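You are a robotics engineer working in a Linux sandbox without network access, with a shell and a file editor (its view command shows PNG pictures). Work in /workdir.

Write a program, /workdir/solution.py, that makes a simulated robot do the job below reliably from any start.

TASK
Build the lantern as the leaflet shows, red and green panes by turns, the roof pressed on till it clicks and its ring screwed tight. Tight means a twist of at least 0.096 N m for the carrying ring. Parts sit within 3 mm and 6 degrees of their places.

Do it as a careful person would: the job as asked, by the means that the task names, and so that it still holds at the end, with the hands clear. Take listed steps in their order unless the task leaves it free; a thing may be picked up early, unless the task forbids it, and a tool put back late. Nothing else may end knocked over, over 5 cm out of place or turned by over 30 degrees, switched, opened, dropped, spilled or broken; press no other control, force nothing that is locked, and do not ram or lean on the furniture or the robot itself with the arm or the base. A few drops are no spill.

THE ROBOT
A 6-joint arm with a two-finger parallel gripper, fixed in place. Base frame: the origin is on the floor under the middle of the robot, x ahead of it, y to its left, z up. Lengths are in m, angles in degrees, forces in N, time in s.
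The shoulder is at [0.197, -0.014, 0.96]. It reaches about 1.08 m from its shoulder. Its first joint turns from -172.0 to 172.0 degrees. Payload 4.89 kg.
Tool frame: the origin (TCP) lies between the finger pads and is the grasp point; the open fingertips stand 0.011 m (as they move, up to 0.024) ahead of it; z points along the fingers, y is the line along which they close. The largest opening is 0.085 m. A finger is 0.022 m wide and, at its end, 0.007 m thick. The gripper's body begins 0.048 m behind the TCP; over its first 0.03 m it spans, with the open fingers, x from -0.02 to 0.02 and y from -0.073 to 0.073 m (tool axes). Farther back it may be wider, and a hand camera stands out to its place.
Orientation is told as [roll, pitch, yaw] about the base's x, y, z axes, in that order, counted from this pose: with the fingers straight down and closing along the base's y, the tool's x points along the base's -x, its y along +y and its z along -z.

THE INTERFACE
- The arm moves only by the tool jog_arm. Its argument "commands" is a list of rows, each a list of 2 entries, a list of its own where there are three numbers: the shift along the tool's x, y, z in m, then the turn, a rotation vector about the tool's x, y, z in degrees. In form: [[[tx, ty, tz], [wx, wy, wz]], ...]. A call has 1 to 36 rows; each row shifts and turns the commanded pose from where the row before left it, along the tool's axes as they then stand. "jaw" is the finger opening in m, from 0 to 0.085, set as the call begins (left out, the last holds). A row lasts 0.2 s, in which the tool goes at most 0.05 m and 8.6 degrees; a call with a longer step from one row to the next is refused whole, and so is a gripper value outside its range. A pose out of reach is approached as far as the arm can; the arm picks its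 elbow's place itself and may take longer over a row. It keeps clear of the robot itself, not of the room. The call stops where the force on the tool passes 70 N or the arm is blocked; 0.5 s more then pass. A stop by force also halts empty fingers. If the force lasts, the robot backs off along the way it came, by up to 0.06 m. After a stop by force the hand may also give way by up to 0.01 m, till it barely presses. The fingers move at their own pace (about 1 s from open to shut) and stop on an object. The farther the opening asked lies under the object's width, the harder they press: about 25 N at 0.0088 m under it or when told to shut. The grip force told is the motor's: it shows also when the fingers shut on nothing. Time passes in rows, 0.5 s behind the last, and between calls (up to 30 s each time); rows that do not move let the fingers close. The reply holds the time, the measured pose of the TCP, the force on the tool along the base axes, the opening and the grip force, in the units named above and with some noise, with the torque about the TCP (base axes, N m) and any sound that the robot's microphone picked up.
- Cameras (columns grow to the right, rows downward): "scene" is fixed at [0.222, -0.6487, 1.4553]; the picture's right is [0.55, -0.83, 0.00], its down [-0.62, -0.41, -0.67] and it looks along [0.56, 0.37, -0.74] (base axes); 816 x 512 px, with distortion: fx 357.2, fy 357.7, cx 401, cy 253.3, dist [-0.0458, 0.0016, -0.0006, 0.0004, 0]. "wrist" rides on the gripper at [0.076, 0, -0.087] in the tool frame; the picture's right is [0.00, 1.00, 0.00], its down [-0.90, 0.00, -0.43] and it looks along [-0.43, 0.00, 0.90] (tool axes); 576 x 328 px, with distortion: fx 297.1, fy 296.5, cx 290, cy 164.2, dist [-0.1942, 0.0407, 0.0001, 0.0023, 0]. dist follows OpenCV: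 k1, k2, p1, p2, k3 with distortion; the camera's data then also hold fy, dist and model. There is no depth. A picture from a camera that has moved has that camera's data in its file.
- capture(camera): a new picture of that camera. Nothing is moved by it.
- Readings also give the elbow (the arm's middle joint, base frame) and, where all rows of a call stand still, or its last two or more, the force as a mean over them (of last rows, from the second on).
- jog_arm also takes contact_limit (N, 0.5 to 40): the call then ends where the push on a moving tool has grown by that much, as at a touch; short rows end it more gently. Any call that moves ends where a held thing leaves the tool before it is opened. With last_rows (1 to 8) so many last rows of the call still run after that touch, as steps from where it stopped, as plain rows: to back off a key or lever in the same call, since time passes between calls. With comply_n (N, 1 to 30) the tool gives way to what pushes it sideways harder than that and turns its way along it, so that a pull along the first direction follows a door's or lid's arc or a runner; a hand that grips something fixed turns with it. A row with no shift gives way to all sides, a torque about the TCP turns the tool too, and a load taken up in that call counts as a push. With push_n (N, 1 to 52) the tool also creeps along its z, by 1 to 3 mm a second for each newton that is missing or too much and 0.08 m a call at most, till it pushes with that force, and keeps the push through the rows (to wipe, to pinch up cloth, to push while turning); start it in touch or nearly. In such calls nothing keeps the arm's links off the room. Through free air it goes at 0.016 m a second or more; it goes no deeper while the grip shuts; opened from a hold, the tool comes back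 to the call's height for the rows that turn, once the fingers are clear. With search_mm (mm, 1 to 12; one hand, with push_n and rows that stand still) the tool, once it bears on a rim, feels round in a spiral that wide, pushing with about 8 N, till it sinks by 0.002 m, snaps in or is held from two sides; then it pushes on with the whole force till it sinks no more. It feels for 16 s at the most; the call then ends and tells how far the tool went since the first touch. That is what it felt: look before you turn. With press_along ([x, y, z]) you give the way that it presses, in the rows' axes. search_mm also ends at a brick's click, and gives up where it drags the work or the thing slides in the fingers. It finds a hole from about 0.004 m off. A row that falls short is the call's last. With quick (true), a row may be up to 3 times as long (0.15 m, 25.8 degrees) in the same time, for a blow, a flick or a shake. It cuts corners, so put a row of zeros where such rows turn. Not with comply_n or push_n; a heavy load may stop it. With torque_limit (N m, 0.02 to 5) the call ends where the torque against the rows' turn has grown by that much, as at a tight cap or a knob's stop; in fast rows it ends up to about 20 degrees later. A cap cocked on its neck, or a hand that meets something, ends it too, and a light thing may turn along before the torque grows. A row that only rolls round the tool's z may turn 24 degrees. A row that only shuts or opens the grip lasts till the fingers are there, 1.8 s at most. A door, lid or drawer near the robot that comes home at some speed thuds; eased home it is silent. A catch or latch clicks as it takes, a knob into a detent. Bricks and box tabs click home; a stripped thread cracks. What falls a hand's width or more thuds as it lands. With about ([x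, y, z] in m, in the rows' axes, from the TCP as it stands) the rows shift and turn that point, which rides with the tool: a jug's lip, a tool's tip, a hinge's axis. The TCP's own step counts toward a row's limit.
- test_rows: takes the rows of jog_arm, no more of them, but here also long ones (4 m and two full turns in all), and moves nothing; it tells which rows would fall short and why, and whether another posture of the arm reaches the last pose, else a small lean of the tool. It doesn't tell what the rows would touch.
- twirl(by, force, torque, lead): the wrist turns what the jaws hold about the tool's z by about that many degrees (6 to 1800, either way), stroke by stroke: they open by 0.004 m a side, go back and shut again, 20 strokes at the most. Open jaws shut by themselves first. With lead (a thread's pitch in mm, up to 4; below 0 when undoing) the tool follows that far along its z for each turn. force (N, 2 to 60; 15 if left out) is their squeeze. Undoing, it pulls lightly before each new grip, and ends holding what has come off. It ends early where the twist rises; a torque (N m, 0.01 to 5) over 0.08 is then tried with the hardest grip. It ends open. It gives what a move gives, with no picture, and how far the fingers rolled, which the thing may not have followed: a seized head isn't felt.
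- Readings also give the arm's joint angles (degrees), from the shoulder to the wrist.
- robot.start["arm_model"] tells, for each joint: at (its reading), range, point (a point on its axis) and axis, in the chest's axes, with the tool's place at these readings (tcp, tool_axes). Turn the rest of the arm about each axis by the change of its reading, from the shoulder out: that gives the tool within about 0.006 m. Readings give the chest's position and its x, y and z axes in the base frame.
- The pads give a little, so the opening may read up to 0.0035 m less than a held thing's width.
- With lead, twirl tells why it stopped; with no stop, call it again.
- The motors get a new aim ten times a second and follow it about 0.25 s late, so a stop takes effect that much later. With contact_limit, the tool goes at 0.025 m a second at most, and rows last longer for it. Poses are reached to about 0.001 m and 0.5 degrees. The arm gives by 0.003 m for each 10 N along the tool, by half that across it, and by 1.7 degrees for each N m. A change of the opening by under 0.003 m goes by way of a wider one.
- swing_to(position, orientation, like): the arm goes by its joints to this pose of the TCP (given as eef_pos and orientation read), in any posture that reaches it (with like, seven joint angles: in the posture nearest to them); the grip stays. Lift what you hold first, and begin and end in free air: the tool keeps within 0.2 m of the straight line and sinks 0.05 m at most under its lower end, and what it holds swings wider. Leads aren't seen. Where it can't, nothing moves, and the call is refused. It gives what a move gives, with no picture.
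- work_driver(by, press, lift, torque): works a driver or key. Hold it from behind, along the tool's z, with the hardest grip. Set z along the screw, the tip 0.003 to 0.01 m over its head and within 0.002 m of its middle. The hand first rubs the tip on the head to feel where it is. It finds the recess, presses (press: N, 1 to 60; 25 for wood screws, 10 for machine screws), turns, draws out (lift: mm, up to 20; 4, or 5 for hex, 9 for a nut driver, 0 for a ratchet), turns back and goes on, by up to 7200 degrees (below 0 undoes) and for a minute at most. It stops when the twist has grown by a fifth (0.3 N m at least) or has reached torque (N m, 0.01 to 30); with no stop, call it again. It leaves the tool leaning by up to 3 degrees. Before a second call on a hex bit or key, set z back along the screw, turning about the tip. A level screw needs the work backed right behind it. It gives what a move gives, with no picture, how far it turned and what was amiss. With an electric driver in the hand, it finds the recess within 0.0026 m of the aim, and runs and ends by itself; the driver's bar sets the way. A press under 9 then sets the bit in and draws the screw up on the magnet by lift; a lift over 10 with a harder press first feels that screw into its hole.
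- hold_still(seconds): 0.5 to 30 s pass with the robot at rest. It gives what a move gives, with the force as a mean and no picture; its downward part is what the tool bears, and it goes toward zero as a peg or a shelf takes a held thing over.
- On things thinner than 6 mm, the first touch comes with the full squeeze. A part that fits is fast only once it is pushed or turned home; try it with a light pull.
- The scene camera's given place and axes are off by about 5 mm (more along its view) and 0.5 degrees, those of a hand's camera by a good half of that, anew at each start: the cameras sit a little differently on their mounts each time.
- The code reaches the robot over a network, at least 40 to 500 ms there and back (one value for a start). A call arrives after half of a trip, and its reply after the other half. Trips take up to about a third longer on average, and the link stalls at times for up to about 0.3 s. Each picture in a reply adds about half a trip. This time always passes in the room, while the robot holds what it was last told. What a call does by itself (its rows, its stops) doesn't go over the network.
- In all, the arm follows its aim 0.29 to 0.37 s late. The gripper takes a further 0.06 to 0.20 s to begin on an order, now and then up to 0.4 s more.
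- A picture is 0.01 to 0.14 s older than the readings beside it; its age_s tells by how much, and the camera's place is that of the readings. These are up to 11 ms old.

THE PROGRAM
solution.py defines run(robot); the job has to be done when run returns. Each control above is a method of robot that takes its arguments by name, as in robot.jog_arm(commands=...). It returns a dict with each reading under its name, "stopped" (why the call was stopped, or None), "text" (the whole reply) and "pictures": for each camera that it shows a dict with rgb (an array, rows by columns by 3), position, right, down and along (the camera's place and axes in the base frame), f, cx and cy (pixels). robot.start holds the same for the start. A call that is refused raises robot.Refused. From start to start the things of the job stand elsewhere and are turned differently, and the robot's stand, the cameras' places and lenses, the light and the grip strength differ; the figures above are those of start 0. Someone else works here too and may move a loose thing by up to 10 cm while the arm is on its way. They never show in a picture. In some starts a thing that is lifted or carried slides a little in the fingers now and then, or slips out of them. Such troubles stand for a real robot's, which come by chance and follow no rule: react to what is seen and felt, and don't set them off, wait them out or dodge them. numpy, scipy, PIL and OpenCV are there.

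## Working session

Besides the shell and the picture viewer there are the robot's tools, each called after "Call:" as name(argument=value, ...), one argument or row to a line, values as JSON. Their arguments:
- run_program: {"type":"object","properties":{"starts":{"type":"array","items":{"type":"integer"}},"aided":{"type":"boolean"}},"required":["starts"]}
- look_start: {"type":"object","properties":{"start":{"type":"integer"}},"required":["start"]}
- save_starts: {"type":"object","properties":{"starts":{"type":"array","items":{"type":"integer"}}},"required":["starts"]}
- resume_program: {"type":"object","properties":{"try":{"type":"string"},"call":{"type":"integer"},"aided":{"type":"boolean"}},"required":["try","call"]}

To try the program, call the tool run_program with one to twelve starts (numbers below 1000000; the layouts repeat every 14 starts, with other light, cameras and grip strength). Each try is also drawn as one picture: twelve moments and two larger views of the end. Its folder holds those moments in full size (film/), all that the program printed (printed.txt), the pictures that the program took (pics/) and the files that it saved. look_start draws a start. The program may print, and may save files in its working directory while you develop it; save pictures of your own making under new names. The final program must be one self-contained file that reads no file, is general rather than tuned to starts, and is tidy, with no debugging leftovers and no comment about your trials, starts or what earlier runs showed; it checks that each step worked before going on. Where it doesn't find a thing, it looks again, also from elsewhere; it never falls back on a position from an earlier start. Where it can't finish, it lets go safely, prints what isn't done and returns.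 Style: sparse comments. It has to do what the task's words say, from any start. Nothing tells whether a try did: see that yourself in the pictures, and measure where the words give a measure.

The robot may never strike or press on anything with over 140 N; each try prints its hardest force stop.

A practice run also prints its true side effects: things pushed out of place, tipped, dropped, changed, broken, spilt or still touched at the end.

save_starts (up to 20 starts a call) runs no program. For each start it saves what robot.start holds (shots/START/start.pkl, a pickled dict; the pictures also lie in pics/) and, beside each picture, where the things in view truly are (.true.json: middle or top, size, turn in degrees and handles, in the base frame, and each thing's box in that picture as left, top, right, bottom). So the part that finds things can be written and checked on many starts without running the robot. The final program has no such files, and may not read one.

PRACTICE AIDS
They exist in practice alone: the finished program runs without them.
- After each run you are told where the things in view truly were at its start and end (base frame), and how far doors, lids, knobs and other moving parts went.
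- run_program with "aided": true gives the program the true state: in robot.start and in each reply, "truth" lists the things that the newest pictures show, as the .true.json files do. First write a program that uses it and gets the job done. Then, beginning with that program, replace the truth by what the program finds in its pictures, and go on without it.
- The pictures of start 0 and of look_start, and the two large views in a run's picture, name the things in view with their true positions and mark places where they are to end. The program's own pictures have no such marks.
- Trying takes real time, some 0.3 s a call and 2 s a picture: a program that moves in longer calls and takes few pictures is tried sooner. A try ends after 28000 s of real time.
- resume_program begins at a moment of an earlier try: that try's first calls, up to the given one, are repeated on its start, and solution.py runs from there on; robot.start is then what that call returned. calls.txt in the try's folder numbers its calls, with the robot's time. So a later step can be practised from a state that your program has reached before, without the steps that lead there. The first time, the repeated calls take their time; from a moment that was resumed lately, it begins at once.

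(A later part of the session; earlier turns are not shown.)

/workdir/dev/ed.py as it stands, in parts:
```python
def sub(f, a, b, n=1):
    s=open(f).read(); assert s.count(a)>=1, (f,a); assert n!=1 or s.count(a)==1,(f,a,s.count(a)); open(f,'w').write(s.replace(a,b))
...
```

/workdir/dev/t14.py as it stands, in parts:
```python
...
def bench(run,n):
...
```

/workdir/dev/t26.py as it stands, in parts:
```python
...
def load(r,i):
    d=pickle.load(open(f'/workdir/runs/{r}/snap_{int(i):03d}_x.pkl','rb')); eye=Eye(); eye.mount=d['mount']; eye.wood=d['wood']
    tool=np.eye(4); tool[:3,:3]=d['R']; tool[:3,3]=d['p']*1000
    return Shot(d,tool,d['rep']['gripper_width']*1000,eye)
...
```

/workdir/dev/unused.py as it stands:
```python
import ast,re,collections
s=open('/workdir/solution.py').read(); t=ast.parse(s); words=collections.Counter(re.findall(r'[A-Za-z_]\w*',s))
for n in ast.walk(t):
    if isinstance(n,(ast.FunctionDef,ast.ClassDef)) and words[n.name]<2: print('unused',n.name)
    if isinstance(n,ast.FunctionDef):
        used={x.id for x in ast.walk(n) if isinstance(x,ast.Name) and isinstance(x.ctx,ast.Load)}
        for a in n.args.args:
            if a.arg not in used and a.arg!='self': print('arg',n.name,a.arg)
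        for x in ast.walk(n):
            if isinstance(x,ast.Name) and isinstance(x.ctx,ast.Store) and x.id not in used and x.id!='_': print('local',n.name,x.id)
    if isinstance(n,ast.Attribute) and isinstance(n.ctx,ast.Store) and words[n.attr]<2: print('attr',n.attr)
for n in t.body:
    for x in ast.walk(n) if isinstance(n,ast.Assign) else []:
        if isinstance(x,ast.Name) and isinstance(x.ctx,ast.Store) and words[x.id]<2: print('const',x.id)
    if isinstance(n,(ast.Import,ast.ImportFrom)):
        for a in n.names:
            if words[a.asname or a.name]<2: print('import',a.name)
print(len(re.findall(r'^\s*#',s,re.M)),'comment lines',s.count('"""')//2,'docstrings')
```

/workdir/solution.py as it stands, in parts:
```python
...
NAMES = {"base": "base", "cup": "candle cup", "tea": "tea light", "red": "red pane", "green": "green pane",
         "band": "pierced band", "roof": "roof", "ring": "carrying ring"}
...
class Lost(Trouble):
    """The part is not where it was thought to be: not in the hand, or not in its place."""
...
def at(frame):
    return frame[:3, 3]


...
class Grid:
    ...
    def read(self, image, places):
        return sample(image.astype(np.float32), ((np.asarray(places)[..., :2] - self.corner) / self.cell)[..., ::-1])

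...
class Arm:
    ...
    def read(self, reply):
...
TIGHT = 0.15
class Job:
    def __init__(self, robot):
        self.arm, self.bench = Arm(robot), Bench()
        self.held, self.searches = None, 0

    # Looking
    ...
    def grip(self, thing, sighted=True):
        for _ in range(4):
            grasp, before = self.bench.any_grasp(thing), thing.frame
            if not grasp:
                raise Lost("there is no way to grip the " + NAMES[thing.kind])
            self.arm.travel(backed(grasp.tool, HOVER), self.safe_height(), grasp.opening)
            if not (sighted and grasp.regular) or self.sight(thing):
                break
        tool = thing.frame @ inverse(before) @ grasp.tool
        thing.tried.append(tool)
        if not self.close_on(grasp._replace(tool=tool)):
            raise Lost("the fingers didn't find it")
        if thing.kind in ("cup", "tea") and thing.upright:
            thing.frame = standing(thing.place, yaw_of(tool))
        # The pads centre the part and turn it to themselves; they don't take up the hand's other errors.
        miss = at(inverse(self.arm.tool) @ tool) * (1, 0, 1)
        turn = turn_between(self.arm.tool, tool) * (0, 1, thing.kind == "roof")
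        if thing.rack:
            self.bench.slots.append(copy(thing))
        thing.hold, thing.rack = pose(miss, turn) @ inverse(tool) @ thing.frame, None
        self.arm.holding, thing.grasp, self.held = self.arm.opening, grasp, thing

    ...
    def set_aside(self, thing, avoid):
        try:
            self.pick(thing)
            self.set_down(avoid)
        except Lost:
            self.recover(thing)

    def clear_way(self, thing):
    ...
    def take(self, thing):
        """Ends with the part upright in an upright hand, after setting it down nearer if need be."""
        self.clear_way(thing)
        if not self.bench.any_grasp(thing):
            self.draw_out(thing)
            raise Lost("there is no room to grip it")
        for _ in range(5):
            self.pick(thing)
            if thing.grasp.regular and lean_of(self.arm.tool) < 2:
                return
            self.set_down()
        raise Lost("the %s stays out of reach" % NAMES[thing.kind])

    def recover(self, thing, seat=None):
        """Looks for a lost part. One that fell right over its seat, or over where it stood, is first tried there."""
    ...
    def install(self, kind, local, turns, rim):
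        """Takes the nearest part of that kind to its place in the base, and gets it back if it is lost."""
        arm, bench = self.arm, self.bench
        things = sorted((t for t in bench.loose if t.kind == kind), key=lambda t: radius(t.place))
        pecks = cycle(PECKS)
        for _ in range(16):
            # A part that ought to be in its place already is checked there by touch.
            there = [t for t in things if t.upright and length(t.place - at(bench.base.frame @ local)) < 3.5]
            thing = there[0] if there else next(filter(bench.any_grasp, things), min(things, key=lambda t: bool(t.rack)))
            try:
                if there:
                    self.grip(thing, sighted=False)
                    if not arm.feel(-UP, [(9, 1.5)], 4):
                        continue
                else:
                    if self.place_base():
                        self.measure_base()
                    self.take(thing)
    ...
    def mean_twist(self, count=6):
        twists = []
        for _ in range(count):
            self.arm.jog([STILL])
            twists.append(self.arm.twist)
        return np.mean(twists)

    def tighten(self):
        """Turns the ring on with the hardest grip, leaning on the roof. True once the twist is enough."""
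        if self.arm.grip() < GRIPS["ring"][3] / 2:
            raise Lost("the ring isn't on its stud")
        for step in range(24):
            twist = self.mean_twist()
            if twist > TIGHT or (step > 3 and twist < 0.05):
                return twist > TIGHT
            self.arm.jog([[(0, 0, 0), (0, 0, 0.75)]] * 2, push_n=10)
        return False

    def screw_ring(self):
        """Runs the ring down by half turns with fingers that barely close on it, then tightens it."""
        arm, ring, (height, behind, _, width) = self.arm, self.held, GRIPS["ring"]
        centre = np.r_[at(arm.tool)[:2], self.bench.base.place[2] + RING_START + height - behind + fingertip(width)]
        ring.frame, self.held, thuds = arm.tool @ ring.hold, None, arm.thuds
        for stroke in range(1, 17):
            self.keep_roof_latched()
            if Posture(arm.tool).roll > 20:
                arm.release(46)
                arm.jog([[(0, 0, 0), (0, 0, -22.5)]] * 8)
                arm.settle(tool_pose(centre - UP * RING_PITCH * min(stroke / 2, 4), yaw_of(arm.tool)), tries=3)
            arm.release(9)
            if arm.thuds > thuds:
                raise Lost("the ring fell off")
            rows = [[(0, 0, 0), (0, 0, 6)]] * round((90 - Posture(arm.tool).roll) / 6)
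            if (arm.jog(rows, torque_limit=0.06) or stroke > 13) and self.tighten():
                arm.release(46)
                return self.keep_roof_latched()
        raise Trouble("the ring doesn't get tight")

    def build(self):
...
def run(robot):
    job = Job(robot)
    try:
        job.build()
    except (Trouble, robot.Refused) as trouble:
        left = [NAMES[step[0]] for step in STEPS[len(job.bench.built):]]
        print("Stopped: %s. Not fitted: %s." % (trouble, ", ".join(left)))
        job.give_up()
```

```bash
cd /workdir && cat dev/ed.py dev/build.py && cat dev/wrap.py | head -120 && grep -n "recover\|def tighten\|def screw_ring\|def build\|def run" src/*.py dev/x_*.py | head -30; ls dev/*.png 2>/dev/null | head -30
```

```text
def sub(f, a, b, n=1):
    s=open(f).read(); assert s.count(a)>=1, (f,a); assert n!=1 or s.count(a)==1,(f,a,s.count(a)); open(f,'w').write(s.replace(a,b))
p1,p2,p3,p4,p5=['/workdir/src/'+x for x in ('p1_geom.py','p2_vision.py','p3_arm.py','p4_job.py','p5_steps.py')]
import glob,sys,os
os.chdir('/workdir')
s=''.join(open(f).read() for f in sorted(glob.glob('src/p*.py')))
if len(sys.argv)>1:
    s+=open('dev/wrap.py').read()
    for f in sys.argv[2:]: s+=open(f).read()
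open('solution.py','w').write(s); compile(s,'solution.py','exec'); print(len(s.splitlines()),'lines')


# ---- development logging ----
import pickle as _pk, time as _tm, traceback as _tb
_JT = open('joints.txt', 'w', buffering=1); _LOG = open('log.txt', 'w', buffering=1); _S = {'n': 0, 'd': 0, 't': 0, 'calls': -1, 'truth': {}}
np.set_printoptions(precision=2, suppress=True, linewidth=220)
def _f(v):
    if isinstance(v, Thing): return '%s@%s' % (v.kind, _f(v.frame))
    if isinstance(v, np.ndarray) and v.shape == (4, 4): return '<%.1f %.1f %.1f y%.1f t%.1f>' % (*at(v), yaw_of(v), np.degrees(np.arccos(min(abs(v[2, 2]), 1))))
    if isinstance(v, np.ndarray): return str(v) if v.size < 13 else '..'
    if isinstance(v, (float, np.floating)): return '%.2f' % v
    if isinstance(v, (tuple, list)): return '(' + ','.join(_f(x) for x in v) + ')' if len(v) < 5 else '..'
    if isinstance(v, (int, str, bool, type(None), np.integer, np.bool_)): return str(v)
    return '.'
def _log(*a): print('%6.1f #%d' % (_S['t'], _S['calls']), ' ' * _S['d'] + ' '.join(map(str, a)), file=_LOG)
def _trace(owner, name, enter=False, extra=None):
    fn = owner[name] if isinstance(owner, dict) else getattr(owner, name)
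    def w(*a, **k):
        args = ','.join(_f(x) for x in a if _f(x) != '.')
        if enter: _log('>' + name, args)
        _S['d'] += 1
        try: r = fn(*a, **k)
        except Exception as e:
            _S['d'] -= 1; _log('!' + name, type(e).__name__, e); raise
        _S['d'] -= 1
        if not enter or r is not None: _log(name, args if not enter else '', '->', _f(r), extra(a, r) if extra else '')
        return r
    if isinstance(owner, dict): owner[name] = w
    else: setattr(owner, name, w)
_refine = refine
def refine(*a, **k):
    r = _refine(*a, **k)
    if not _S.get('quiet'): _log('refine', _f(r[0]), r[1], 'd' + _f(inverse(a[2]) @ r[0]))
    return r
_locate = locate
def locate(*a):
    _S['quiet'] = 1
    _pk.dump(dict(kind=a[0], n=_S['n'], count=len(a[1]), z=a[2].z, centre=a[3].place([a[3].count / 2] * 2), known=a[4], searched=a[5] if len(a) > 5 else ()), open('loc_%03d.pkl' % _S['n'], 'wb'))
    try: return _locate(*a)
    finally: _S['quiet'] = 0
_trace(globals(), 'sight_sheet', extra=lambda a, r: 'd' + _f(at(inverse(a[1]) @ r[0])))
for _n in 'survey seek_base measure_base find sight grip set_down draw_out drag_base lower_into deliver install press_roof ring_holds screw_ring tighten give_up recover'.split(): _trace(Job, _n, enter=True)
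for _n in 'base_stayed mean_twist close_on sheet_shows'.split(): _trace(Job, _n)
for _n in 'detect locate resting_place choose_site'.split(): _trace(Bench, _n)
_trace(Bench, 'rest', extra=lambda a, r: _f(a[1]) + ' mid' + _f(np.vstack(a[1].parts()).mean(0)))
_trace(Job, 'let_go', extra=lambda a, r: 'F' + _f(a[0].arm.force))
_trace(Arm, 'feel', extra=lambda a, r: _f(a[0].tool) + ' F' + _f(a[0].force)); _trace(Arm, 'grip')
_trace(Arm, 'settle', extra=lambda a, r: 'miss' + _f(apply(a[1], (0, 0, a[2] if len(a) > 2 else 20)) - apply(a[0].tool, (0, 0, a[2] if len(a) > 2 else 20))))
_read = Arm.read
def _read2(self, reply):
    _read(self, reply); _S['rep'] = reply; _S['t'] = reply['time']; _S['calls'] += 1
    odd = {k: v for k, v in reply.items() if k not in ('stopped', 'text', 'time', 'eef_pos', 'orientation', 'ft_force', 'wrist_torque', 'gripper_width', 'grasp_force', 'joint angles', 'elbow', "joints allow a turn about the tool's z of", 'chest position', 'chest axes', 'truth', 'pictures', 'mean force', 'arm_model') and not k.startswith('stopped') and 'so far' not in k}
    if odd or (self.stopped and 'as much as was asked' not in self.stopped): _log('**', self.stopped.split('; the comm')[0], odd, _f(self.tool), 'w%.1f' % self.opening)
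    _JT.write('%.1f #%d %s %s w%.1f F%s T%s %s\n' % (_S['t'], _S['calls'], _f(self.tool), reply['joint angles'], self.opening, reply.get('mean force', reply['ft_force']), reply['wrist_torque'], self.stopped[:60]))
    if abs(reply['joint angles'][6] - Posture(self.tool).roll) > 3: _log('** roll', reply['joint angles'], Posture(self.tool).roll)
Arm.read = _read2
def _truth(ts):
    for t in ts:
        n = t['name']; c = np.array(t['centre']) * 1000; sheet = 'pane' in n or 'band' in n
        old = _S['truth'].setdefault(n, [])
        if not sheet: del old[:-1]
        if not any(length(c - o) < 1.8 and abs(t['tilt'] - ot) < 3 for o, ot in old):
            if not sheet or t['tilt'] > 2 or not any(abs(c[2] - z) < 1.1 for z in (779, 762)): _log('TRUTH', n, c, 'yaw', t['yaw'], 'tilt', t['tilt'])
            old.append((c, t['tilt']))
_run = run
def run(robot):
    class R:
        Refused = robot.Refused; start = robot.start
        def __getattr__(self, n): return getattr(robot, n)
        def capture(self, **k):
            rep = robot.capture(**k); d = dict(rep['pictures'][k['camera']])
            _truth(rep.get('truth') or []); _S['calls'] += 1; out = rep; rep = {**_S['rep'], **rep}
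            Rm = Rotation.from_euler('xyz', rep['orientation'], degrees=True).as_matrix() @ np.diag([-1., 1, -1])
            d.update(p=np.array(rep['eef_pos']), R=Rm, rep={a: b for a, b in rep.items() if a != 'pictures'}, mount=_S['eye'].mount, wood=_S['eye'].wood)
            _pk.dump(d, open('snap_%03d_x.pkl' % _S['n'], 'wb')); _log('snap', _S['n']); _S['n'] += 1
            return out
    _init = Eye.__init__
    def _i(self): _init(self); _S['eye'] = self
    Eye.__init__ = _i
    t0 = _tm.time()
    try: _run(R())
    except Exception: _tb.print_exc(); _log(_tb.format_exc())
    _log('END real %.0f s, cpu %.0f' % (_tm.time() - t0, _tm.process_time()), 'mount', _f(at(_S['eye'].mount)))
src/p5_steps.py:243:            self.recover(thing)
src/p5_steps.py:286:    def recover(self, thing, seat=None):
src/p5_steps.py:426:                self.recover(thing, at(bench.base.frame @ local))
src/p5_steps.py:477:    def tighten(self):
src/p5_steps.py:488:    def screw_ring(self):
src/p5_steps.py:508:    def build(self):
src/p5_steps.py:531:def run(robot):
dev/x_drop.py:2:# deliberate drops, to exercise the recovery
dev/x_drop.py:30:_recover = Job.recover
dev/x_drop.py:31:def _recover2(self, thing, seat=None): _D['thing'] = thing; return _recover(self, thing, seat)
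dev/x_drop.py:32:Job.deliver, Job.install, Job.recover = _deliver2, _install2, _recover2
dev/x_flat.py:25:                        self.recover(thing) if n else (self.let_go(), self.find(thing))
dev/x_lean.py:2:# deliberate drops, to exercise the recovery
dev/x_lean.py:33:_recover = Job.recover
dev/x_lean.py:34:def _recover2(self, thing, seat=None): _D['thing'] = thing; return _recover(self, thing, seat)
dev/x_lean.py:35:Job.deliver, Job.install, Job.recover = _deliver2, _install2, _recover2
dev/x_pop.py:2:def run(robot):
```

```bash
cd /workdir && python3 - <<'E'
exec(open('dev/ed.py').read())
sub(p5, """            thing = there[0] if there else next(filter(bench.any_grasp, things), min(things, key=lambda t: bool(t.rack)))
""", """            fallen = min(things, key=lambda t: bool(t.rack))
            thing = there[0] if there else next(filter(bench.any_grasp, things), fallen)
""")
sub(p5, """        except Lost:
            self.recover(thing)
""", """        except Lost as loss:
            self.recover(thing, loss)
""")
sub(p5, """            except Lost:
                self.recover(thing, at(bench.base.frame @ local))
""", """            except Lost as loss:
                self.recover(thing, loss, at(bench.base.frame @ local))
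""")
sub(p5, """    def recover(self, thing, seat=None):
        \"\"\"Looks for a lost part. One that fell right over its seat, or over where it stood, is first tried there.\"\"\"
""", """    def recover(self, thing, loss, seat=None):
        \"\"\"Looks for a lost part. One that fell right over its seat, or over where it stood, is first tried there.\"\"\"
        print("Going after the %s again: %s." % (NAMES[thing.kind], loss))
""")
sub(p5, """        self.held, self.searches = None, 0
""", """        self.held, self.searches, self.twist = None, 0, 0.0
""")
sub(p5, """            twist = self.mean_twist()
            if twist > TIGHT or (step > 3 and twist < 0.05):
                return twist > TIGHT
""", """            self.twist = self.mean_twist()
            if self.twist > TIGHT or (step > 3 and self.twist < 0.05):
                return self.twist > TIGHT
""")
sub(p5, """        job.build()
""", """        job.build()
        print("Done: the roof has clicked and the ring is tightened to %.2f N m." % job.twist)
""")
sub(p5, 'raise Lost("there is no way to grip the " + NAMES[thing.kind])', 'raise Lost("there is no way to grip it")')
sub(p5, 'raise Lost("the %s stays out of reach" % NAMES[thing.kind])', 'raise Lost("it stays out of reach")')
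sub(p5, 'raise Lost("the ring isn\'t on its stud")', 'raise Lost("it isn\'t on its stud")')
sub(p5, 'raise Lost("the ring fell off")', 'raise Lost("it fell off its stud")')
E
python3 dev/build.py && awk 'length>120{print FILENAME": "FNR": "length}' solution.py; python3 dev/unused.py; diff solution.py dev/plain_v4.py; cp solution.py dev/plain_v5.py; ls runs/043_start171/pics | head -5; python3 -c "import pyflakes" 2>&1
```

```text
1834 lines
unused __getitem__
20 comment lines 92 docstrings
1313c1313
<         self.held, self.searches, self.twist = None, 0, 0.0
---
>         self.held, self.searches = None, 0
1473c1473
<                 raise Lost("there is no way to grip it")
---
>                 raise Lost("there is no way to grip the " + NAMES[thing.kind])
1535,1536c1535,1536
<         except Lost as loss:
<             self.recover(thing, loss)
---
>         except Lost:
>             self.recover(thing)
1577c1577
<         raise Lost("it stays out of reach")
---
>         raise Lost("the %s stays out of reach" % NAMES[thing.kind])
1579c1579
<     def recover(self, thing, loss, seat=None):
---
>     def recover(self, thing, seat=None):
1581d1580
<         print("Going after the %s again: %s." % (NAMES[thing.kind], loss))
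1697,1698c1696
<             fallen = min(things, key=lambda t: bool(t.rack))
<             thing = there[0] if there else next(filter(bench.any_grasp, things), fallen)
---
>             thing = there[0] if there else next(filter(bench.any_grasp, things), min(things, key=lambda t: bool(t.rack)))
1720,1721c1718,1719
<             except Lost as loss:
<                 self.recover(thing, loss, at(bench.base.frame @ local))
---
>             except Lost:
>                 self.recover(thing, at(bench.base.frame @ local))
1775c1773
<             raise Lost("it isn't on its stud")
---
>             raise Lost("the ring isn't on its stud")
1777,1779c1775,1777
<             self.twist = self.mean_twist()
<             if self.twist > TIGHT or (step > 3 and self.twist < 0.05):
<                 return self.twist > TIGHT
---
>             twist = self.mean_twist()
>             if twist > TIGHT or (step > 3 and twist < 0.05):
>                 return twist > TIGHT
1796c1794
<                 raise Lost("it fell off its stud")
---
>                 raise Lost("the ring fell off")
1830d1827
<         print("Done: the roof has clicked and the ring is tightened to %.2f N m." % job.twist)
000_scene.json
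000_scene.png
000_wrist.json
000_wrist.png
002_wrist.json
Traceback (most recent call last):
  File "<string>", line 1, in <module>
    import pyflakes
ModuleNotFoundError: No module named 'pyflakes'
```

Call:
run_program(
  starts=[172,173,174,175,176,177,178,179,180,181,182,183],
)

```text
start 172: the program ran to its end; ended at 741 s after 423 calls; force stops 0; side effects: none; picture: runs/044_start172/film.png
truly, at the start (base frame, m): lantern base middle [0.834, -0.338, 0.795], turned 50.0 degrees; red glass pane middle [0.877, 0.0, 0.779], turned -45.0 degrees; red glass pane middle [0.849, -0.028, 0.779], turned -45.0 degrees; green glass pane middle [0.82, -0.057, 0.779], turned -45.0 degrees; red glass pane middle [0.792, -0.085, 0.779], turned -45.0 degrees; green glass pane middle [0.764, -0.113, 0.779], turned -45.0 degrees; green glass pane middle [0.735, -0.141, 0.779], turned -45.0 degrees; pierced band middle [0.495, -0.382, 0.762], turned -45.0 degrees; pierced band middle [0.467, -0.41, 0.762], turned -45.0 degrees; pierced band middle [0.438, -0.438, 0.762], turned -45.0 degrees; pierced band middle [0.41, -0.467, 0.762], turned -45.0 degrees; pierced band middle [0.382, -0.495, 0.762], turned -45.0 degrees; pierced band middle [0.354, -0.523, 0.762], turned -45.0 degrees; candle cup middle [0.909, -0.077, 0.765], turned 53.0 degrees; tea light middle [0.508, -0.242, 0.748], turned -136.0 degrees; lantern roof middle [0.582, -0.639, 0.777], turned -68.0 degrees
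truly, at the end (base frame, m): lantern base middle [0.806, -0.345, 0.795], turned 41.0 degrees; red glass pane middle [0.755, -0.328, 0.789], turned -109.0 degrees; red glass pane middle [0.846, -0.309, 0.789], turned -49.0 degrees; green glass pane middle [0.795, -0.292, 0.789], turned 11.0 degrees; pierced band middle [0.796, -0.292, 0.834], turned 11.0 degrees; pierced band middle [0.755, -0.327, 0.834], turned -109.0 degrees; lantern roof middle [0.806, -0.345, 0.879], turned -79.0 degrees; carrying ring middle [0.806, -0.345, 0.933], turned -90.0 degrees; leaflet middle [1.017, -0.566, 0.873], turned -135.0 degrees
Done: the roof has clicked and the ring is tightened to 0.16 N m.

start 173: the program ran to its end; ended at 975 s after 565 calls; force stops 0; side effects: none; picture: runs/044_start173/film.png
truly, at the start (base frame, m): lantern base middle [0.874, -0.329, 0.795], turned 91.0 degrees; red glass pane middle [1.018, 0.071, 0.779], turned -45.0 degrees; red glass pane middle [0.99, 0.042, 0.779], turned -45.0 degrees; green glass pane middle [0.962, 0.014, 0.779], turned -45.0 degrees; red glass pane middle [0.933, -0.014, 0.779], turned -45.0 degrees; green glass pane middle [0.905, -0.042, 0.779], turned -45.0 degrees; green glass pane middle [0.877, -0.071, 0.779], turned -45.0 degrees; pierced band middle [0.636, -0.311, 0.762], turned -45.0 degrees; pierced band middle [0.608, -0.339, 0.762], turned -45.0 degrees; pierced band middle [0.58, -0.368, 0.762], turned -45.0 degrees; pierced band middle [0.552, -0.396, 0.762], turned -45.0 degrees; pierced band middle [0.523, -0.424, 0.762], turned -45.0 degrees; pierced band middle [0.495, -0.453, 0.762], turned -45.0 degrees; candle cup middle [0.796, -0.196, 0.765], turned -33.0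 degrees; tea light middle [0.972, -0.116, 0.748], turned -51.0 degrees; lantern roof middle [0.735, -0.478, 0.777], turned 23.0 degrees
truly, at the end (base frame, m): lantern base middle [0.813, -0.325, 0.795], turned 67.0 degrees; red glass pane middle [0.759, -0.332, 0.789], turned -83.0 degrees; red glass pane middle [0.835, -0.276, 0.789], turned -23.0 degrees; green glass pane middle [0.781, -0.282, 0.789], turned 37.0 degrees; pierced band middle [0.781, -0.282, 0.834], turned 37.0 degrees; pierced band middle [0.834, -0.275, 0.834], turned -23.0 degrees; lantern roof middle [0.813, -0.325, 0.879], turned 7.0 degrees; carrying ring middle [0.813, -0.325, 0.933], turned -49.0 degrees; leaflet middle [1.105, -0.521, 0.873], turned -133.0 degrees
Going after the pierced band again: it slipped out of the fingers.
Done: the roof has clicked and the ring is tightened to 0.15 N m.

start 174: the program ran to its end; ended at 933 s after 523 calls; force stops 0; side effects: none; picture: runs/044_start174/film.png
truly, at the start (base frame, m): lantern base middle [0.763, -0.296, 0.795], turned -38.0 degrees; red glass pane middle [0.948, 0.0, 0.779], turned -45.0 degrees; red glass pane middle [0.919, -0.028, 0.779], turned -45.0 degrees; green glass pane middle [0.891, -0.057, 0.779], turned -45.0 degrees; red glass pane middle [0.863, -0.085, 0.779], turned -45.0 degrees; green glass pane middle [0.834, -0.113, 0.779], turned -45.0 degrees; green glass pane middle [0.806, -0.141, 0.779], turned -45.0 degrees; pierced band middle [0.566, -0.382, 0.762], turned -45.0 degrees; pierced band middle [0.537, -0.41, 0.762], turned -45.0 degrees; pierced band middle [0.509, -0.438, 0.762], turned -45.0 degrees; pierced band middle [0.481, -0.467, 0.762], turned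 -45.0 degrees; pierced band middle [0.453, -0.495, 0.762], turned -45.0 degrees; pierced band middle [0.424, -0.523, 0.762], turned -45.0 degrees; candle cup middle [0.981, -0.288, 0.765], turned -101.0 degrees; tea light middle [0.967, -0.182, 0.748], turned 154.0 degrees; lantern roof middle [0.618, -0.559, 0.777], turned 113.0 degrees
truly, at the end (base frame, m): lantern base middle [0.763, -0.296, 0.795], turned -38.0 degrees; red glass pane middle [0.756, -0.349, 0.789], turned -8.0 degrees; green glass pane middle [0.713, -0.316, 0.789], turned -68.0 degrees; pierced band middle [0.754, -0.349, 0.834], turned -8.0 degrees; pierced band middle [0.712, -0.315, 0.834], turned -68.0 degrees; lantern roof middle [0.763, -0.296, 0.879], turned 142.0 degrees; carrying ring middle [0.763, -0.296, 0.933], turned -20.0 degrees; leaflet middle [0.968, -0.578, 0.873], turned -130.0 degrees
Going after the pierced band again: it slipped out of the fingers.
Going after the pierced band again: the fingers didn't find it.
Going after the pierced band again: it slipped out of the fingers.
Going after the roof again: it slipped out of the fingers.
Going after the roof again: it slipped out of the fingers.
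Done: the roof has clicked and the ring is tightened to 0.15 N m.

start 175: the program ran to its end; ended at 759 s after 440 calls; force stops 0; side effects: none; picture: runs/044_start175/film.png
truly, at the start (base frame, m): lantern base middle [0.764, -0.259, 0.795], turned -139.0 degrees; red glass pane middle [0.983, 0.035, 0.779], turned -45.0 degrees; red glass pane middle [0.955, 0.007, 0.779], turned -45.0 degrees; green glass pane middle [0.926, -0.021, 0.779], turned -45.0 degrees; red glass pane middle [0.898, -0.05, 0.779], turned -45.0 degrees; green glass pane middle [0.87, -0.078, 0.779], turned -45.0 degrees; green glass pane middle [0.841, -0.106, 0.779], turned -45.0 degrees; pierced band middle [0.601, -0.346, 0.762], turned -45.0 degrees; pierced band middle [0.573, -0.375, 0.762], turned -45.0 degrees; pierced band middle [0.544, -0.403, 0.762], turned -45.0 degrees; pierced band middle [0.516, -0.431, 0.762], turned -45.0 degrees; pierced band middle [0.488, -0.46, 0.762], turned -45.0 degrees; pierced band middle [0.46, -0.488, 0.762], turned -45.0 degrees; candle cup middle [0.92, -0.24, 0.765], turned -16.0 degrees; tea light middle [1.018, -0.277, 0.748], turned -19.0 degrees; lantern roof middle [0.726, -0.53, 0.777], turned 107.0 degrees
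truly, at the end (base frame, m): lantern base middle [0.764, -0.259, 0.795], turned -139.0 degrees; red glass pane middle [0.713, -0.242, 0.789], turned -109.0 degrees; red glass pane middle [0.804, -0.223, 0.789], turned -49.0 degrees; green glass pane middle [0.753, -0.207, 0.789], turned 11.0 degrees; pierced band middle [0.713, -0.242, 0.834], turned -109.0 degrees; pierced band middle [0.753, -0.207, 0.834], turned 11.0 degrees; lantern roof middle [0.764, -0.259, 0.879], turned 101.0 degrees; carrying ring middle [0.763, -0.259, 0.933], turned 153.0 degrees
Done: the roof has clicked and the ring is tightened to 0.16 N m.

start 176: the program ran to its end; ended at 909 s after 507 calls; force stops 0; side effects: none; picture: runs/044_start176/film.png
truly, at the start (base frame, m): lantern base middle [0.758, -0.332, 0.795], turned -63.0 degrees; red glass pane middle [0.912, -0.035, 0.779], turned -45.0 degrees; red glass pane middle [0.884, -0.064, 0.779], turned -45.0 degrees; green glass pane middle [0.856, -0.092, 0.779], turned -45.0 degrees; red glass pane middle [0.827, -0.12, 0.779], turned -45.0 degrees; green glass pane middle [0.799, -0.148, 0.779], turned -45.0 degrees; green glass pane middle [0.771, -0.177, 0.779], turned -45.0 degrees; pierced band middle [0.53, -0.417, 0.762], turned -45.0 degrees; pierced band middle [0.502, -0.445, 0.762], turned -45.0 degrees; pierced band middle [0.474, -0.474, 0.762], turned -45.0 degrees; pierced band middle [0.445, -0.502, 0.762], turned -45.0 degrees; pierced band middle [0.417, -0.53, 0.762], turned -45.0 degrees; pierced band middle [0.389, -0.559, 0.762], turned -45.0 degrees; candle cup middle [0.914, -0.24, 0.765], turned 131.0 degrees; tea light middle [0.682, -0.23, 0.748], turned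 138.0 degrees; lantern roof middle [0.65, -0.507, 0.777], turned -71.0 degrees
truly, at the end (base frame, m): lantern base middle [0.758, -0.332, 0.795], turned -63.0 degrees; red glass pane middle [0.734, -0.283, 0.789], turned 27.0 degrees; green glass pane middle [0.704, -0.328, 0.789], turned -93.0 degrees; green glass pane middle [0.787, -0.286, 0.789], turned -33.0 degrees; pierced band middle [0.787, -0.286, 0.834], turned -33.0 degrees; pierced band middle [0.734, -0.284, 0.834], turned 26.0 degrees; pierced band middle [0.704, -0.328, 0.834], turned -93.0 degrees; lantern roof middle [0.758, -0.332, 0.879], turned -64.0 degrees; carrying ring middle [0.758, -0.332, 0.933], turned 155.0 degrees; leaflet middle [0.91, -0.632, 0.873], turned -140.0 degrees
Going after the carrying ring again: it slipped out of the fingers.
Going after the carrying ring again: it slipped out of the fingers.
Going after the carrying ring again: the fingers didn't find it.
Going after the carrying ring again: it slipped out of the fingers.
Done: the roof has clicked and the ring is tightened to 0.16 N m.

start 177: the program ran to its end; ended at 877 s after 460 calls; force stops 0; side effects: none; picture: runs/044_start177/film.png
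truly, at the start (base frame, m): lantern base middle [0.748, -0.218, 0.795], turned 151.0 degrees; red glass pane middle [1.018, 0.071, 0.779], turned -45.0 degrees; red glass pane middle [0.99, 0.042, 0.779], turned -45.0 degrees; green glass pane middle [0.962, 0.014, 0.779], turned -45.0 degrees; red glass pane middle [0.933, -0.014, 0.779], turned -45.0 degrees; green glass pane middle [0.905, -0.042, 0.779], turned -45.0 degrees; green glass pane middle [0.877, -0.071, 0.779], turned -45.0 degrees; pierced band middle [0.636, -0.311, 0.762], turned -45.0 degrees; pierced band middle [0.608, -0.339, 0.762], turned -45.0 degrees; pierced band middle [0.58, -0.368, 0.762], turned -45.0 degrees; pierced band middle [0.552, -0.396, 0.762], turned -45.0 degrees; pierced band middle [0.523, -0.424, 0.762], turned -45.0 degrees; pierced band middle [0.495, -0.453, 0.762], turned -45.0 degrees; candle cup middle [0.896, -0.425, 0.765], turned -104.0 degrees; tea light middle [0.911, -0.247, 0.748], turned 19.0 degrees; lantern roof middle [0.711, -0.488, 0.777], turned -150.0 degrees
truly, at the end (base frame, m): lantern base middle [0.748, -0.218, 0.795], turned 151.0 degrees; red glass pane middle [0.748, -0.273, 0.789], turned 1.0 degrees; green glass pane middle [0.702, -0.246, 0.789], turned -59.0 degrees; pierced band middle [0.748, -0.273, 0.834], turned 1.0 degrees; pierced band middle [0.701, -0.245, 0.834], turned -59.0 degrees; lantern roof middle [0.748, -0.218, 0.879], turned -149.0 degrees; carrying ring middle [0.748, -0.219, 0.933], turned -24.0 degrees
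Done: the roof has clicked and the ring is tightened to 0.16 N m.

start 178: the program ran to its end; ended at 742 s after 419 calls; force stops 0; side effects: none; picture: runs/044_start178/film.png
truly, at the start (base frame, m): lantern base middle [0.618, -0.238, 0.795], turned -33.0 degrees; red glass pane middle [0.841, -0.035, 0.779], turned -45.0 degrees; red glass pane middle [0.813, -0.064, 0.779], turned -45.0 degrees; green glass pane middle [0.785, -0.092, 0.779], turned -45.0 degrees; red glass pane middle [0.757, -0.12, 0.779], turned -45.0 degrees; green glass pane middle [0.728, -0.148, 0.779], turned -45.0 degrees; green glass pane middle [0.7, -0.177, 0.779], turned -45.0 degrees; pierced band middle [0.46, -0.417, 0.762], turned -45.0 degrees; pierced band middle [0.431, -0.445, 0.762], turned -45.0 degrees; pierced band middle [0.403, -0.474, 0.762], turned -45.0 degrees; pierced band middle [0.375, -0.502, 0.762], turned -45.0 degrees; pierced band middle [0.346, -0.53, 0.762], turned -45.0 degrees; pierced band middle [0.318, -0.559, 0.762], turned -45.0 degrees; candle cup middle [0.883, -0.182, 0.765], turned 113.0 degrees; tea light middle [0.802, 0.014, 0.748], turned -141.0 degrees; lantern roof middle [0.598, -0.537, 0.777], turned 167.0 degrees
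truly, at the end (base frame, m): lantern base middle [0.601, -0.263, 0.795], turned -34.0 degrees; red glass pane middle [0.557, -0.233, 0.789], turned -124.0 degrees; green glass pane middle [0.604, -0.209, 0.789], turned -4.0 degrees; pierced band middle [0.604, -0.21, 0.834], turned -4.0 degrees; pierced band middle [0.557, -0.233, 0.834], turned -124.0 degrees; lantern roof middle [0.601, -0.263, 0.879], turned 146.0 degrees; carrying ring middle [0.601, -0.263, 0.933], turned -35.0 degrees
Done: the roof has clicked and the ring is tightened to 0.17 N m.

start 179: the program ran to its end; ended at 1003 s after 551 calls; force stops 0; side effects: none; picture: runs/044_start179/film.png
truly, at the start (base frame, m): lantern base middle [0.807, -0.208, 0.795], turned 92.0 degrees; red glass pane middle [0.912, 0.106, 0.779], turned -45.0 degrees; red glass pane middle [0.884, 0.078, 0.779], turned -45.0 degrees; green glass pane middle [0.856, 0.049, 0.779], turned -45.0 degrees; red glass pane middle [0.827, 0.021, 0.779], turned -45.0 degrees; green glass pane middle [0.799, -0.007, 0.779], turned -45.0 degrees; green glass pane middle [0.771, -0.035, 0.779], turned -45.0 degrees; pierced band middle [0.53, -0.276, 0.762], turned -45.0 degrees; pierced band middle [0.502, -0.304, 0.762], turned -45.0 degrees; pierced band middle [0.474, -0.332, 0.762], turned -45.0 degrees; pierced band middle [0.445, -0.361, 0.762], turned -45.0 degrees; pierced band middle [0.417, -0.389, 0.762], turned -45.0 degrees; pierced band middle [0.389, -0.417, 0.762], turned -45.0 degrees; candle cup middle [0.659, -0.392, 0.765], turned -144.0 degrees; tea light middle [1.037, 0.06, 0.748], turned 75.0 degrees; lantern roof middle [0.634, -0.598, 0.777], turned 60.0 degrees
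truly, at the end (base frame, m): lantern base middle [0.807, -0.208, 0.795], turned 92.0 degrees; red glass pane middle [0.759, -0.182, 0.789], turned 62.0 degrees; green glass pane middle [0.805, -0.154, 0.789], turned 2.0 degrees; pierced band middle [0.804, -0.154, 0.834], turned 2.0 degrees; pierced band middle [0.759, -0.183, 0.834], turned 62.0 degrees; lantern roof middle [0.807, -0.208, 0.879], turned 90.0 degrees; carrying ring middle [0.807, -0.208, 0.933], turned -22.0 degrees; leaflet middle [0.966, -0.384, 0.873], turned -132.0 degrees
Going after the candle cup again: it isn't where it stood.
Going after the carrying ring again: it slipped out of the fingers.
Going after the carrying ring again: it isn't where it stood.
Done: the roof has clicked and the ring is tightened to 0.16 N m.

start 180: the program ran to its end; ended at 950 s after 520 calls; force stops 0; side effects: none; picture: runs/044_start180/film.png
truly, at the start (base frame, m): lantern base middle [0.75, -0.146, 0.795], turned 3.0 degrees; red glass pane middle [1.018, 0.071, 0.779], turned -45.0 degrees; red glass pane middle [0.99, 0.042, 0.779], turned -45.0 degrees; green glass pane middle [0.962, 0.014, 0.779], turned -45.0 degrees; red glass pane middle [0.933, -0.014, 0.779], turned -45.0 degrees; green glass pane middle [0.905, -0.042, 0.779], turned -45.0 degrees; green glass pane middle [0.877, -0.071, 0.779], turned -45.0 degrees; pierced band middle [0.636, -0.311, 0.762], turned -45.0 degrees; pierced band middle [0.608, -0.339, 0.762], turned -45.0 degrees; pierced band middle [0.58, -0.368, 0.762], turned -45.0 degrees; pierced band middle [0.552, -0.396, 0.762], turned -45.0 degrees; pierced band middle [0.523, -0.424, 0.762], turned -45.0 degrees; pierced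 band middle [0.495, -0.453, 0.762], turned -45.0 degrees; candle cup middle [0.929, -0.266, 0.765], turned 127.0 degrees; tea light middle [0.95, -0.158, 0.748], turned -144.0 degrees; lantern roof middle [0.693, -0.456, 0.777], turned 123.0 degrees
truly, at the end (base frame, m): lantern base middle [0.75, -0.146, 0.795], turned 3.0 degrees; red glass pane middle [0.72, -0.101, 0.789], turned 33.0 degrees; green glass pane middle [0.697, -0.15, 0.789], turned -87.0 degrees; green glass pane middle [0.774, -0.099, 0.789], turned -27.0 degrees; pierced band middle [0.72, -0.102, 0.834], turned 33.0 degrees; pierced band middle [0.773, -0.098, 0.834], turned -27.0 degrees; lantern roof middle [0.75, -0.146, 0.879], turned 123.0 degrees; carrying ring middle [0.75, -0.146, 0.933], turned -20.0 degrees
Done: the roof has clicked and the ring is tightened to 0.17 N m.

start 181: the program ran to its end; ended at 916 s after 432 calls; force stops 0; side effects: none; picture: runs/044_start181/film.png
truly, at the start (base frame, m): lantern base middle [0.765, -0.3, 0.795], turned 117.0 degrees; red glass pane middle [0.912, 0.035, 0.779], turned -45.0 degrees; red glass pane middle [0.884, 0.007, 0.779], turned -45.0 degrees; green glass pane middle [0.856, -0.021, 0.779], turned -45.0 degrees; red glass pane middle [0.827, -0.05, 0.779], turned -45.0 degrees; green glass pane middle [0.799, -0.078, 0.779], turned -45.0 degrees; green glass pane middle [0.771, -0.106, 0.779], turned -45.0 degrees; pierced band middle [0.53, -0.346, 0.762], turned -45.0 degrees; pierced band middle [0.502, -0.375, 0.762], turned -45.0 degrees; pierced band middle [0.474, -0.403, 0.762], turned -45.0 degrees; pierced band middle [0.445, -0.431, 0.762], turned -45.0 degrees; pierced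 band middle [0.417, -0.46, 0.762], turned -45.0 degrees; pierced band middle [0.389, -0.488, 0.762], turned -45.0 degrees; candle cup middle [0.91, -0.163, 0.765], turned -86.0 degrees; tea light middle [1.013, 0.057, 0.748], turned 161.0 degrees; lantern roof middle [0.582, -0.582, 0.777], turned 4.0 degrees
truly, at the end (base frame, m): lantern base middle [0.765, -0.3, 0.795], turned 116.0 degrees; red glass pane middle [0.741, -0.252, 0.789], turned 26.0 degrees; green glass pane middle [0.712, -0.297, 0.789], turned -94.0 degrees; green glass pane middle [0.794, -0.255, 0.789], turned -34.0 degrees; pierced band middle [0.741, -0.252, 0.834], turned 27.0 degrees; pierced band middle [0.711, -0.296, 0.834], turned -94.0 degrees; lantern roof middle [0.765, -0.3, 0.879], turned -4.0 degrees; carrying ring middle [0.765, -0.3, 0.933], turned 104.0 degrees; leaflet middle [0.942, -0.612, 0.873], turned -131.0 degrees
Done: the roof has clicked and the ring is tightened to 0.17 N m.

start 182: the program ran to its end; ended at 712 s after 417 calls; force stops 0; side effects: none; picture: runs/044_start182/film.png
truly, at the start (base frame, m): lantern base middle [0.681, -0.349, 0.795], turned -113.0 degrees; red glass pane middle [0.841, -0.035, 0.779], turned -45.0 degrees; red glass pane middle [0.813, -0.064, 0.779], turned -45.0 degrees; green glass pane middle [0.785, -0.092, 0.779], turned -45.0 degrees; red glass pane middle [0.757, -0.12, 0.779], turned -45.0 degrees; green glass pane middle [0.728, -0.148, 0.779], turned -45.0 degrees; green glass pane middle [0.7, -0.177, 0.779], turned -45.0 degrees; pierced band middle [0.46, -0.417, 0.762], turned -45.0 degrees; pierced band middle [0.431, -0.445, 0.762], turned -45.0 degrees; pierced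 band middle [0.403, -0.474, 0.762], turned -45.0 degrees; pierced band middle [0.375, -0.502, 0.762], turned -45.0 degrees; pierced band middle [0.346, -0.53, 0.762], turned -45.0 degrees; pierced band middle [0.318, -0.559, 0.762], turned -45.0 degrees; candle cup middle [0.898, -0.125, 0.765], turned -2.0 degrees; tea light middle [0.859, -0.205, 0.748], turned -41.0 degrees; lantern roof middle [0.6, -0.54, 0.777], turned 127.0 degrees
truly, at the end (base frame, m): lantern base middle [0.681, -0.349, 0.795], turned -113.0 degrees; red glass pane middle [0.648, -0.307, 0.789], turned 37.0 degrees; green glass pane middle [0.701, -0.299, 0.789], turned -23.0 degrees; pierced band middle [0.701, -0.3, 0.834], turned -23.0 degrees; pierced band middle [0.648, -0.306, 0.834], turned 37.0 degrees; lantern roof middle [0.681, -0.349, 0.879], turned 127.0 degrees; carrying ring middle [0.681, -0.349, 0.933], turned 142.0 degrees
Done: the roof has clicked and the ring is tightened to 0.15 N m.

start 183: the program ran to its end; ended at 915 s after 480 calls; force stops 0; side effects: none; picture: runs/044_start183/film.png
truly, at the start (base frame, m): lantern base middle [0.838, -0.272, 0.795], turned -133.0 degrees; red glass pane middle [0.983, 0.035, 0.779], turned -45.0 degrees; red glass pane middle [0.955, 0.007, 0.779], turned -45.0 degrees; green glass pane middle [0.926, -0.021, 0.779], turned -45.0 degrees; red glass pane middle [0.898, -0.05, 0.779], turned -45.0 degrees; green glass pane middle [0.87, -0.078, 0.779], turned -45.0 degrees; green glass pane middle [0.841, -0.106, 0.779], turned -45.0 degrees; pierced band middle [0.601, -0.346, 0.762], turned -45.0 degrees; pierced band middle [0.573, -0.375, 0.762], turned -45.0 degrees; pierced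 band middle [0.544, -0.403, 0.762], turned -45.0 degrees; pierced band middle [0.516, -0.431, 0.762], turned -45.0 degrees; pierced band middle [0.488, -0.46, 0.762], turned -45.0 degrees; pierced band middle [0.46, -0.488, 0.762], turned -45.0 degrees; candle cup middle [1.008, -0.034, 0.765], turned 44.0 degrees; tea light middle [1.064, -0.084, 0.748], turned -134.0 degrees; lantern roof middle [0.722, -0.455, 0.777], turned 28.0 degrees
truly, at the end (base frame, m): lantern base middle [0.838, -0.272, 0.795], turned -133.0 degrees; red glass pane middle [0.786, -0.26, 0.789], turned -103.0 degrees; green glass pane middle [0.802, -0.312, 0.789], turned -42.0 degrees; pierced band middle [0.786, -0.26, 0.834], turned -103.0 degrees; pierced band middle [0.801, -0.312, 0.834], turned -43.0 degrees; lantern roof middle [0.838, -0.272, 0.879], turned 47.0 degrees; carrying ring middle [0.839, -0.272, 0.933], turned -27.0 degrees
Done: the roof has clicked and the ring is tightened to 0.16 N m.
```

```bash
cd /workdir; ls runs/044_start172/film; ls runs/044_start172/pics | tail -20; cat runs/044_start172/pics/$(ls runs/044_start172/pics | grep json | tail -1)
cat > dev/ends.py <<'E'
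import sys, glob, cv2, numpy as np
run = sys.argv[1]
tiles = []
for d in sorted(glob.glob('runs/%s_start*' % run)):
    im = cv2.imread(d + '/film.png')[618:982, 640:1280]
    im = cv2.resize(im, (480, 273), interpolation=cv2.INTER_AREA)
    cv2.putText(im, d.split('start')[1], (4, 20), 0, 0.7, (255, 255, 255), 2)
    tiles.append(im)
while len(tiles) % 3: tiles.append(tiles[0] * 0)
cv2.imwrite('/tmp/ends_%s.png' % run, np.vstack([np.hstack(tiles[i:i + 3]) for i in range(0, len(tiles), 3)]))
E
python3 dev/ends.py 044
```

```text
00_0s.png
01_29s.png
02_71s.png
03_93s.png
04_122s.png
05_173s.png
06_223s.png
07_316s.png
08_392s.png
09_484s.png
10_667s.png
11_741s.png
318_wrist.json
318_wrist.png
325_wrist.json
325_wrist.png
334_wrist.json
334_wrist.png
336_wrist.json
336_wrist.png
348_wrist.json
348_wrist.png
357_wrist.json
357_wrist.png
359_wrist.json
359_wrist.png
367_wrist.json
367_wrist.png
378_wrist.json
378_wrist.png
389_wrist.json
389_wrist.png
{"position": [0.6903, -0.3685, 1.0734], "right": [0.63, 0.7766, 0.0034], "down": [0.701, -0.5705, 0.428], "along": [0.3342, -0.2673, -0.9038], "f": 297.1, "cx": 290.0, "cy": 164.2, "fy": 296.5, "dist": [-0.1942, 0.0407, 0.0001, 0.0023, 0], "model": "radial", "age_s": 0.038}
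```

View /tmp/ends_044.png

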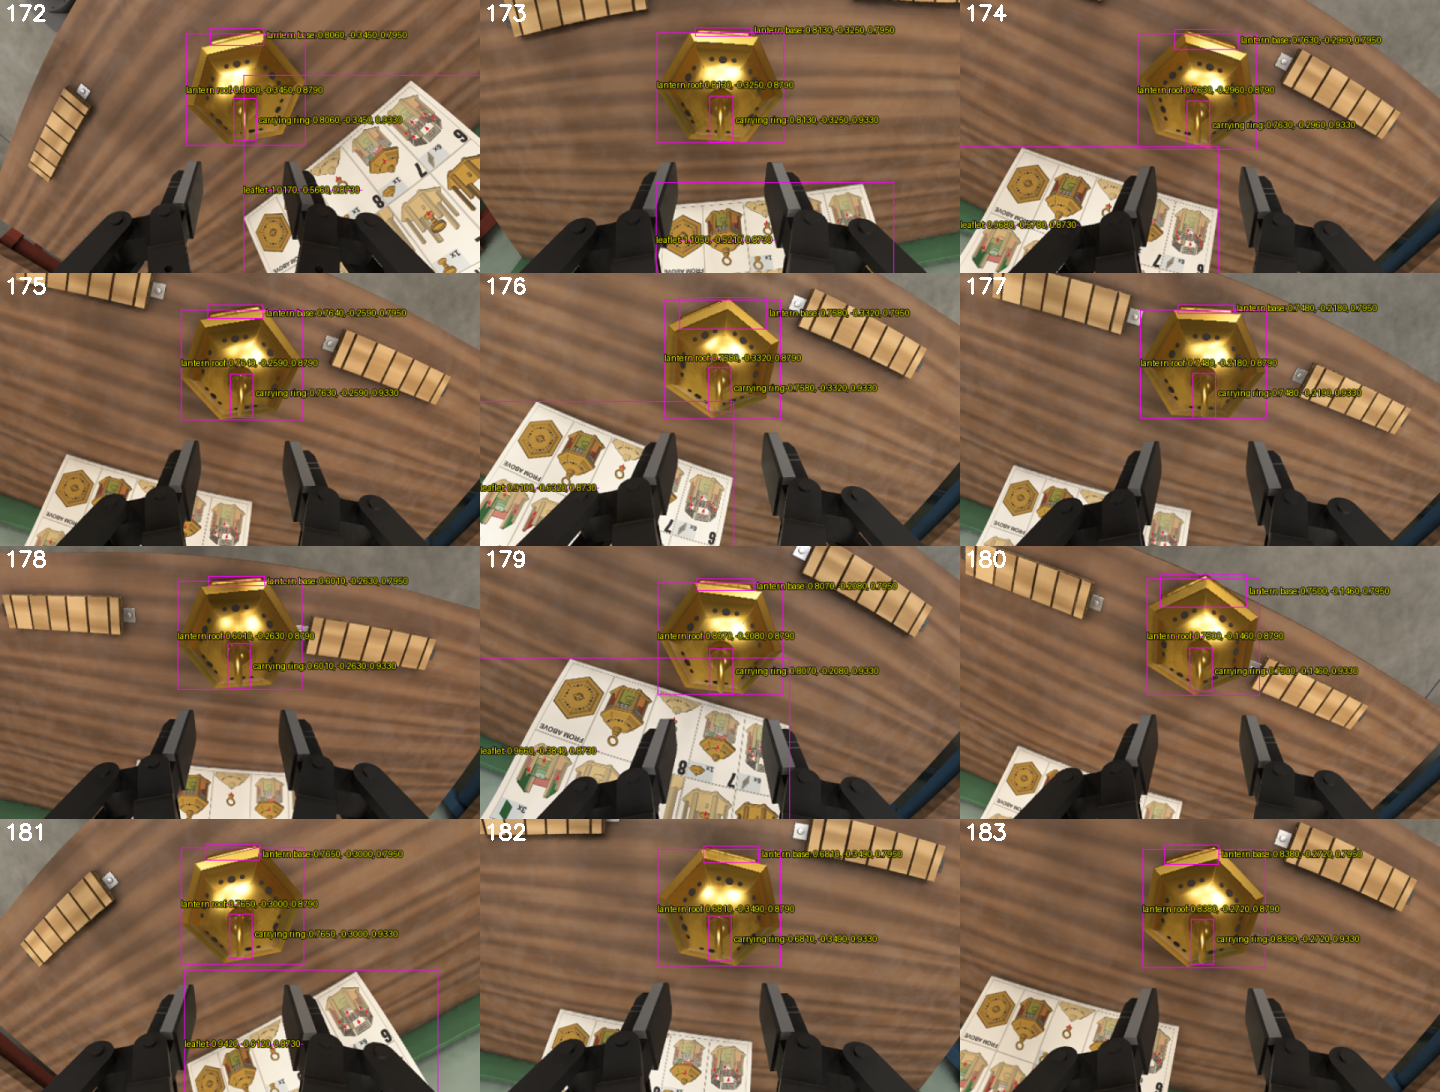

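```bash
cd /workdir && cat > dev/inside.py <<'E'
import sys, glob, json, cv2, numpy as np
run = sys.argv[1]
tiles = []
for d in sorted(glob.glob('runs/%s_start*' % run)):
    files = sorted(glob.glob(d + '/pics/*_wrist.json'))
    J = [json.load(open(f)) for f in files]
    # tool position from the camera's
    def tcp(j):
        a, dn = np.array(j['along']), np.array(j['down'])
        x, z = -0.43 * a - 0.9 * dn, 0.9 * a - 0.43 * dn
        return np.array(j['position']) - 0.076 * x + 0.087 * z
    T = np.array([tcp(j) for j in J])
    # pairs: look before lowering, look after letting go, at the same xy
    idx = [i for i in range(1, len(T)) if np.linalg.norm(T[i, :2] - T[i - 1, :2]) < 0.006 and T[i, 2] > 0.87 and T[i - 1, 2] > 0.87 and abs(T[i, 2] - T[i - 1, 2]) < 0.04]
    idx = [i for i in idx if T[i, 2] < 0.92]
    im = cv2.imread(files[idx[-1]].replace('.json', '.png'))[0:328, 100:480]
    cv2.putText(im, d.split('start')[1] + ' ' + files[idx[-1]].split('/')[-1][:3], (4, 20), 0, 0.7, (255, 255, 255), 2)
    tiles.append(im)
while len(tiles) % 4: tiles.append(tiles[0] * 0)
cv2.imwrite('/tmp/inside_%s.png' % run, np.vstack([np.hstack(tiles[i:i + 4]) for i in range(0, len(tiles), 4)]))
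E
python3 dev/inside.py 044
```

```text
(no output)
```

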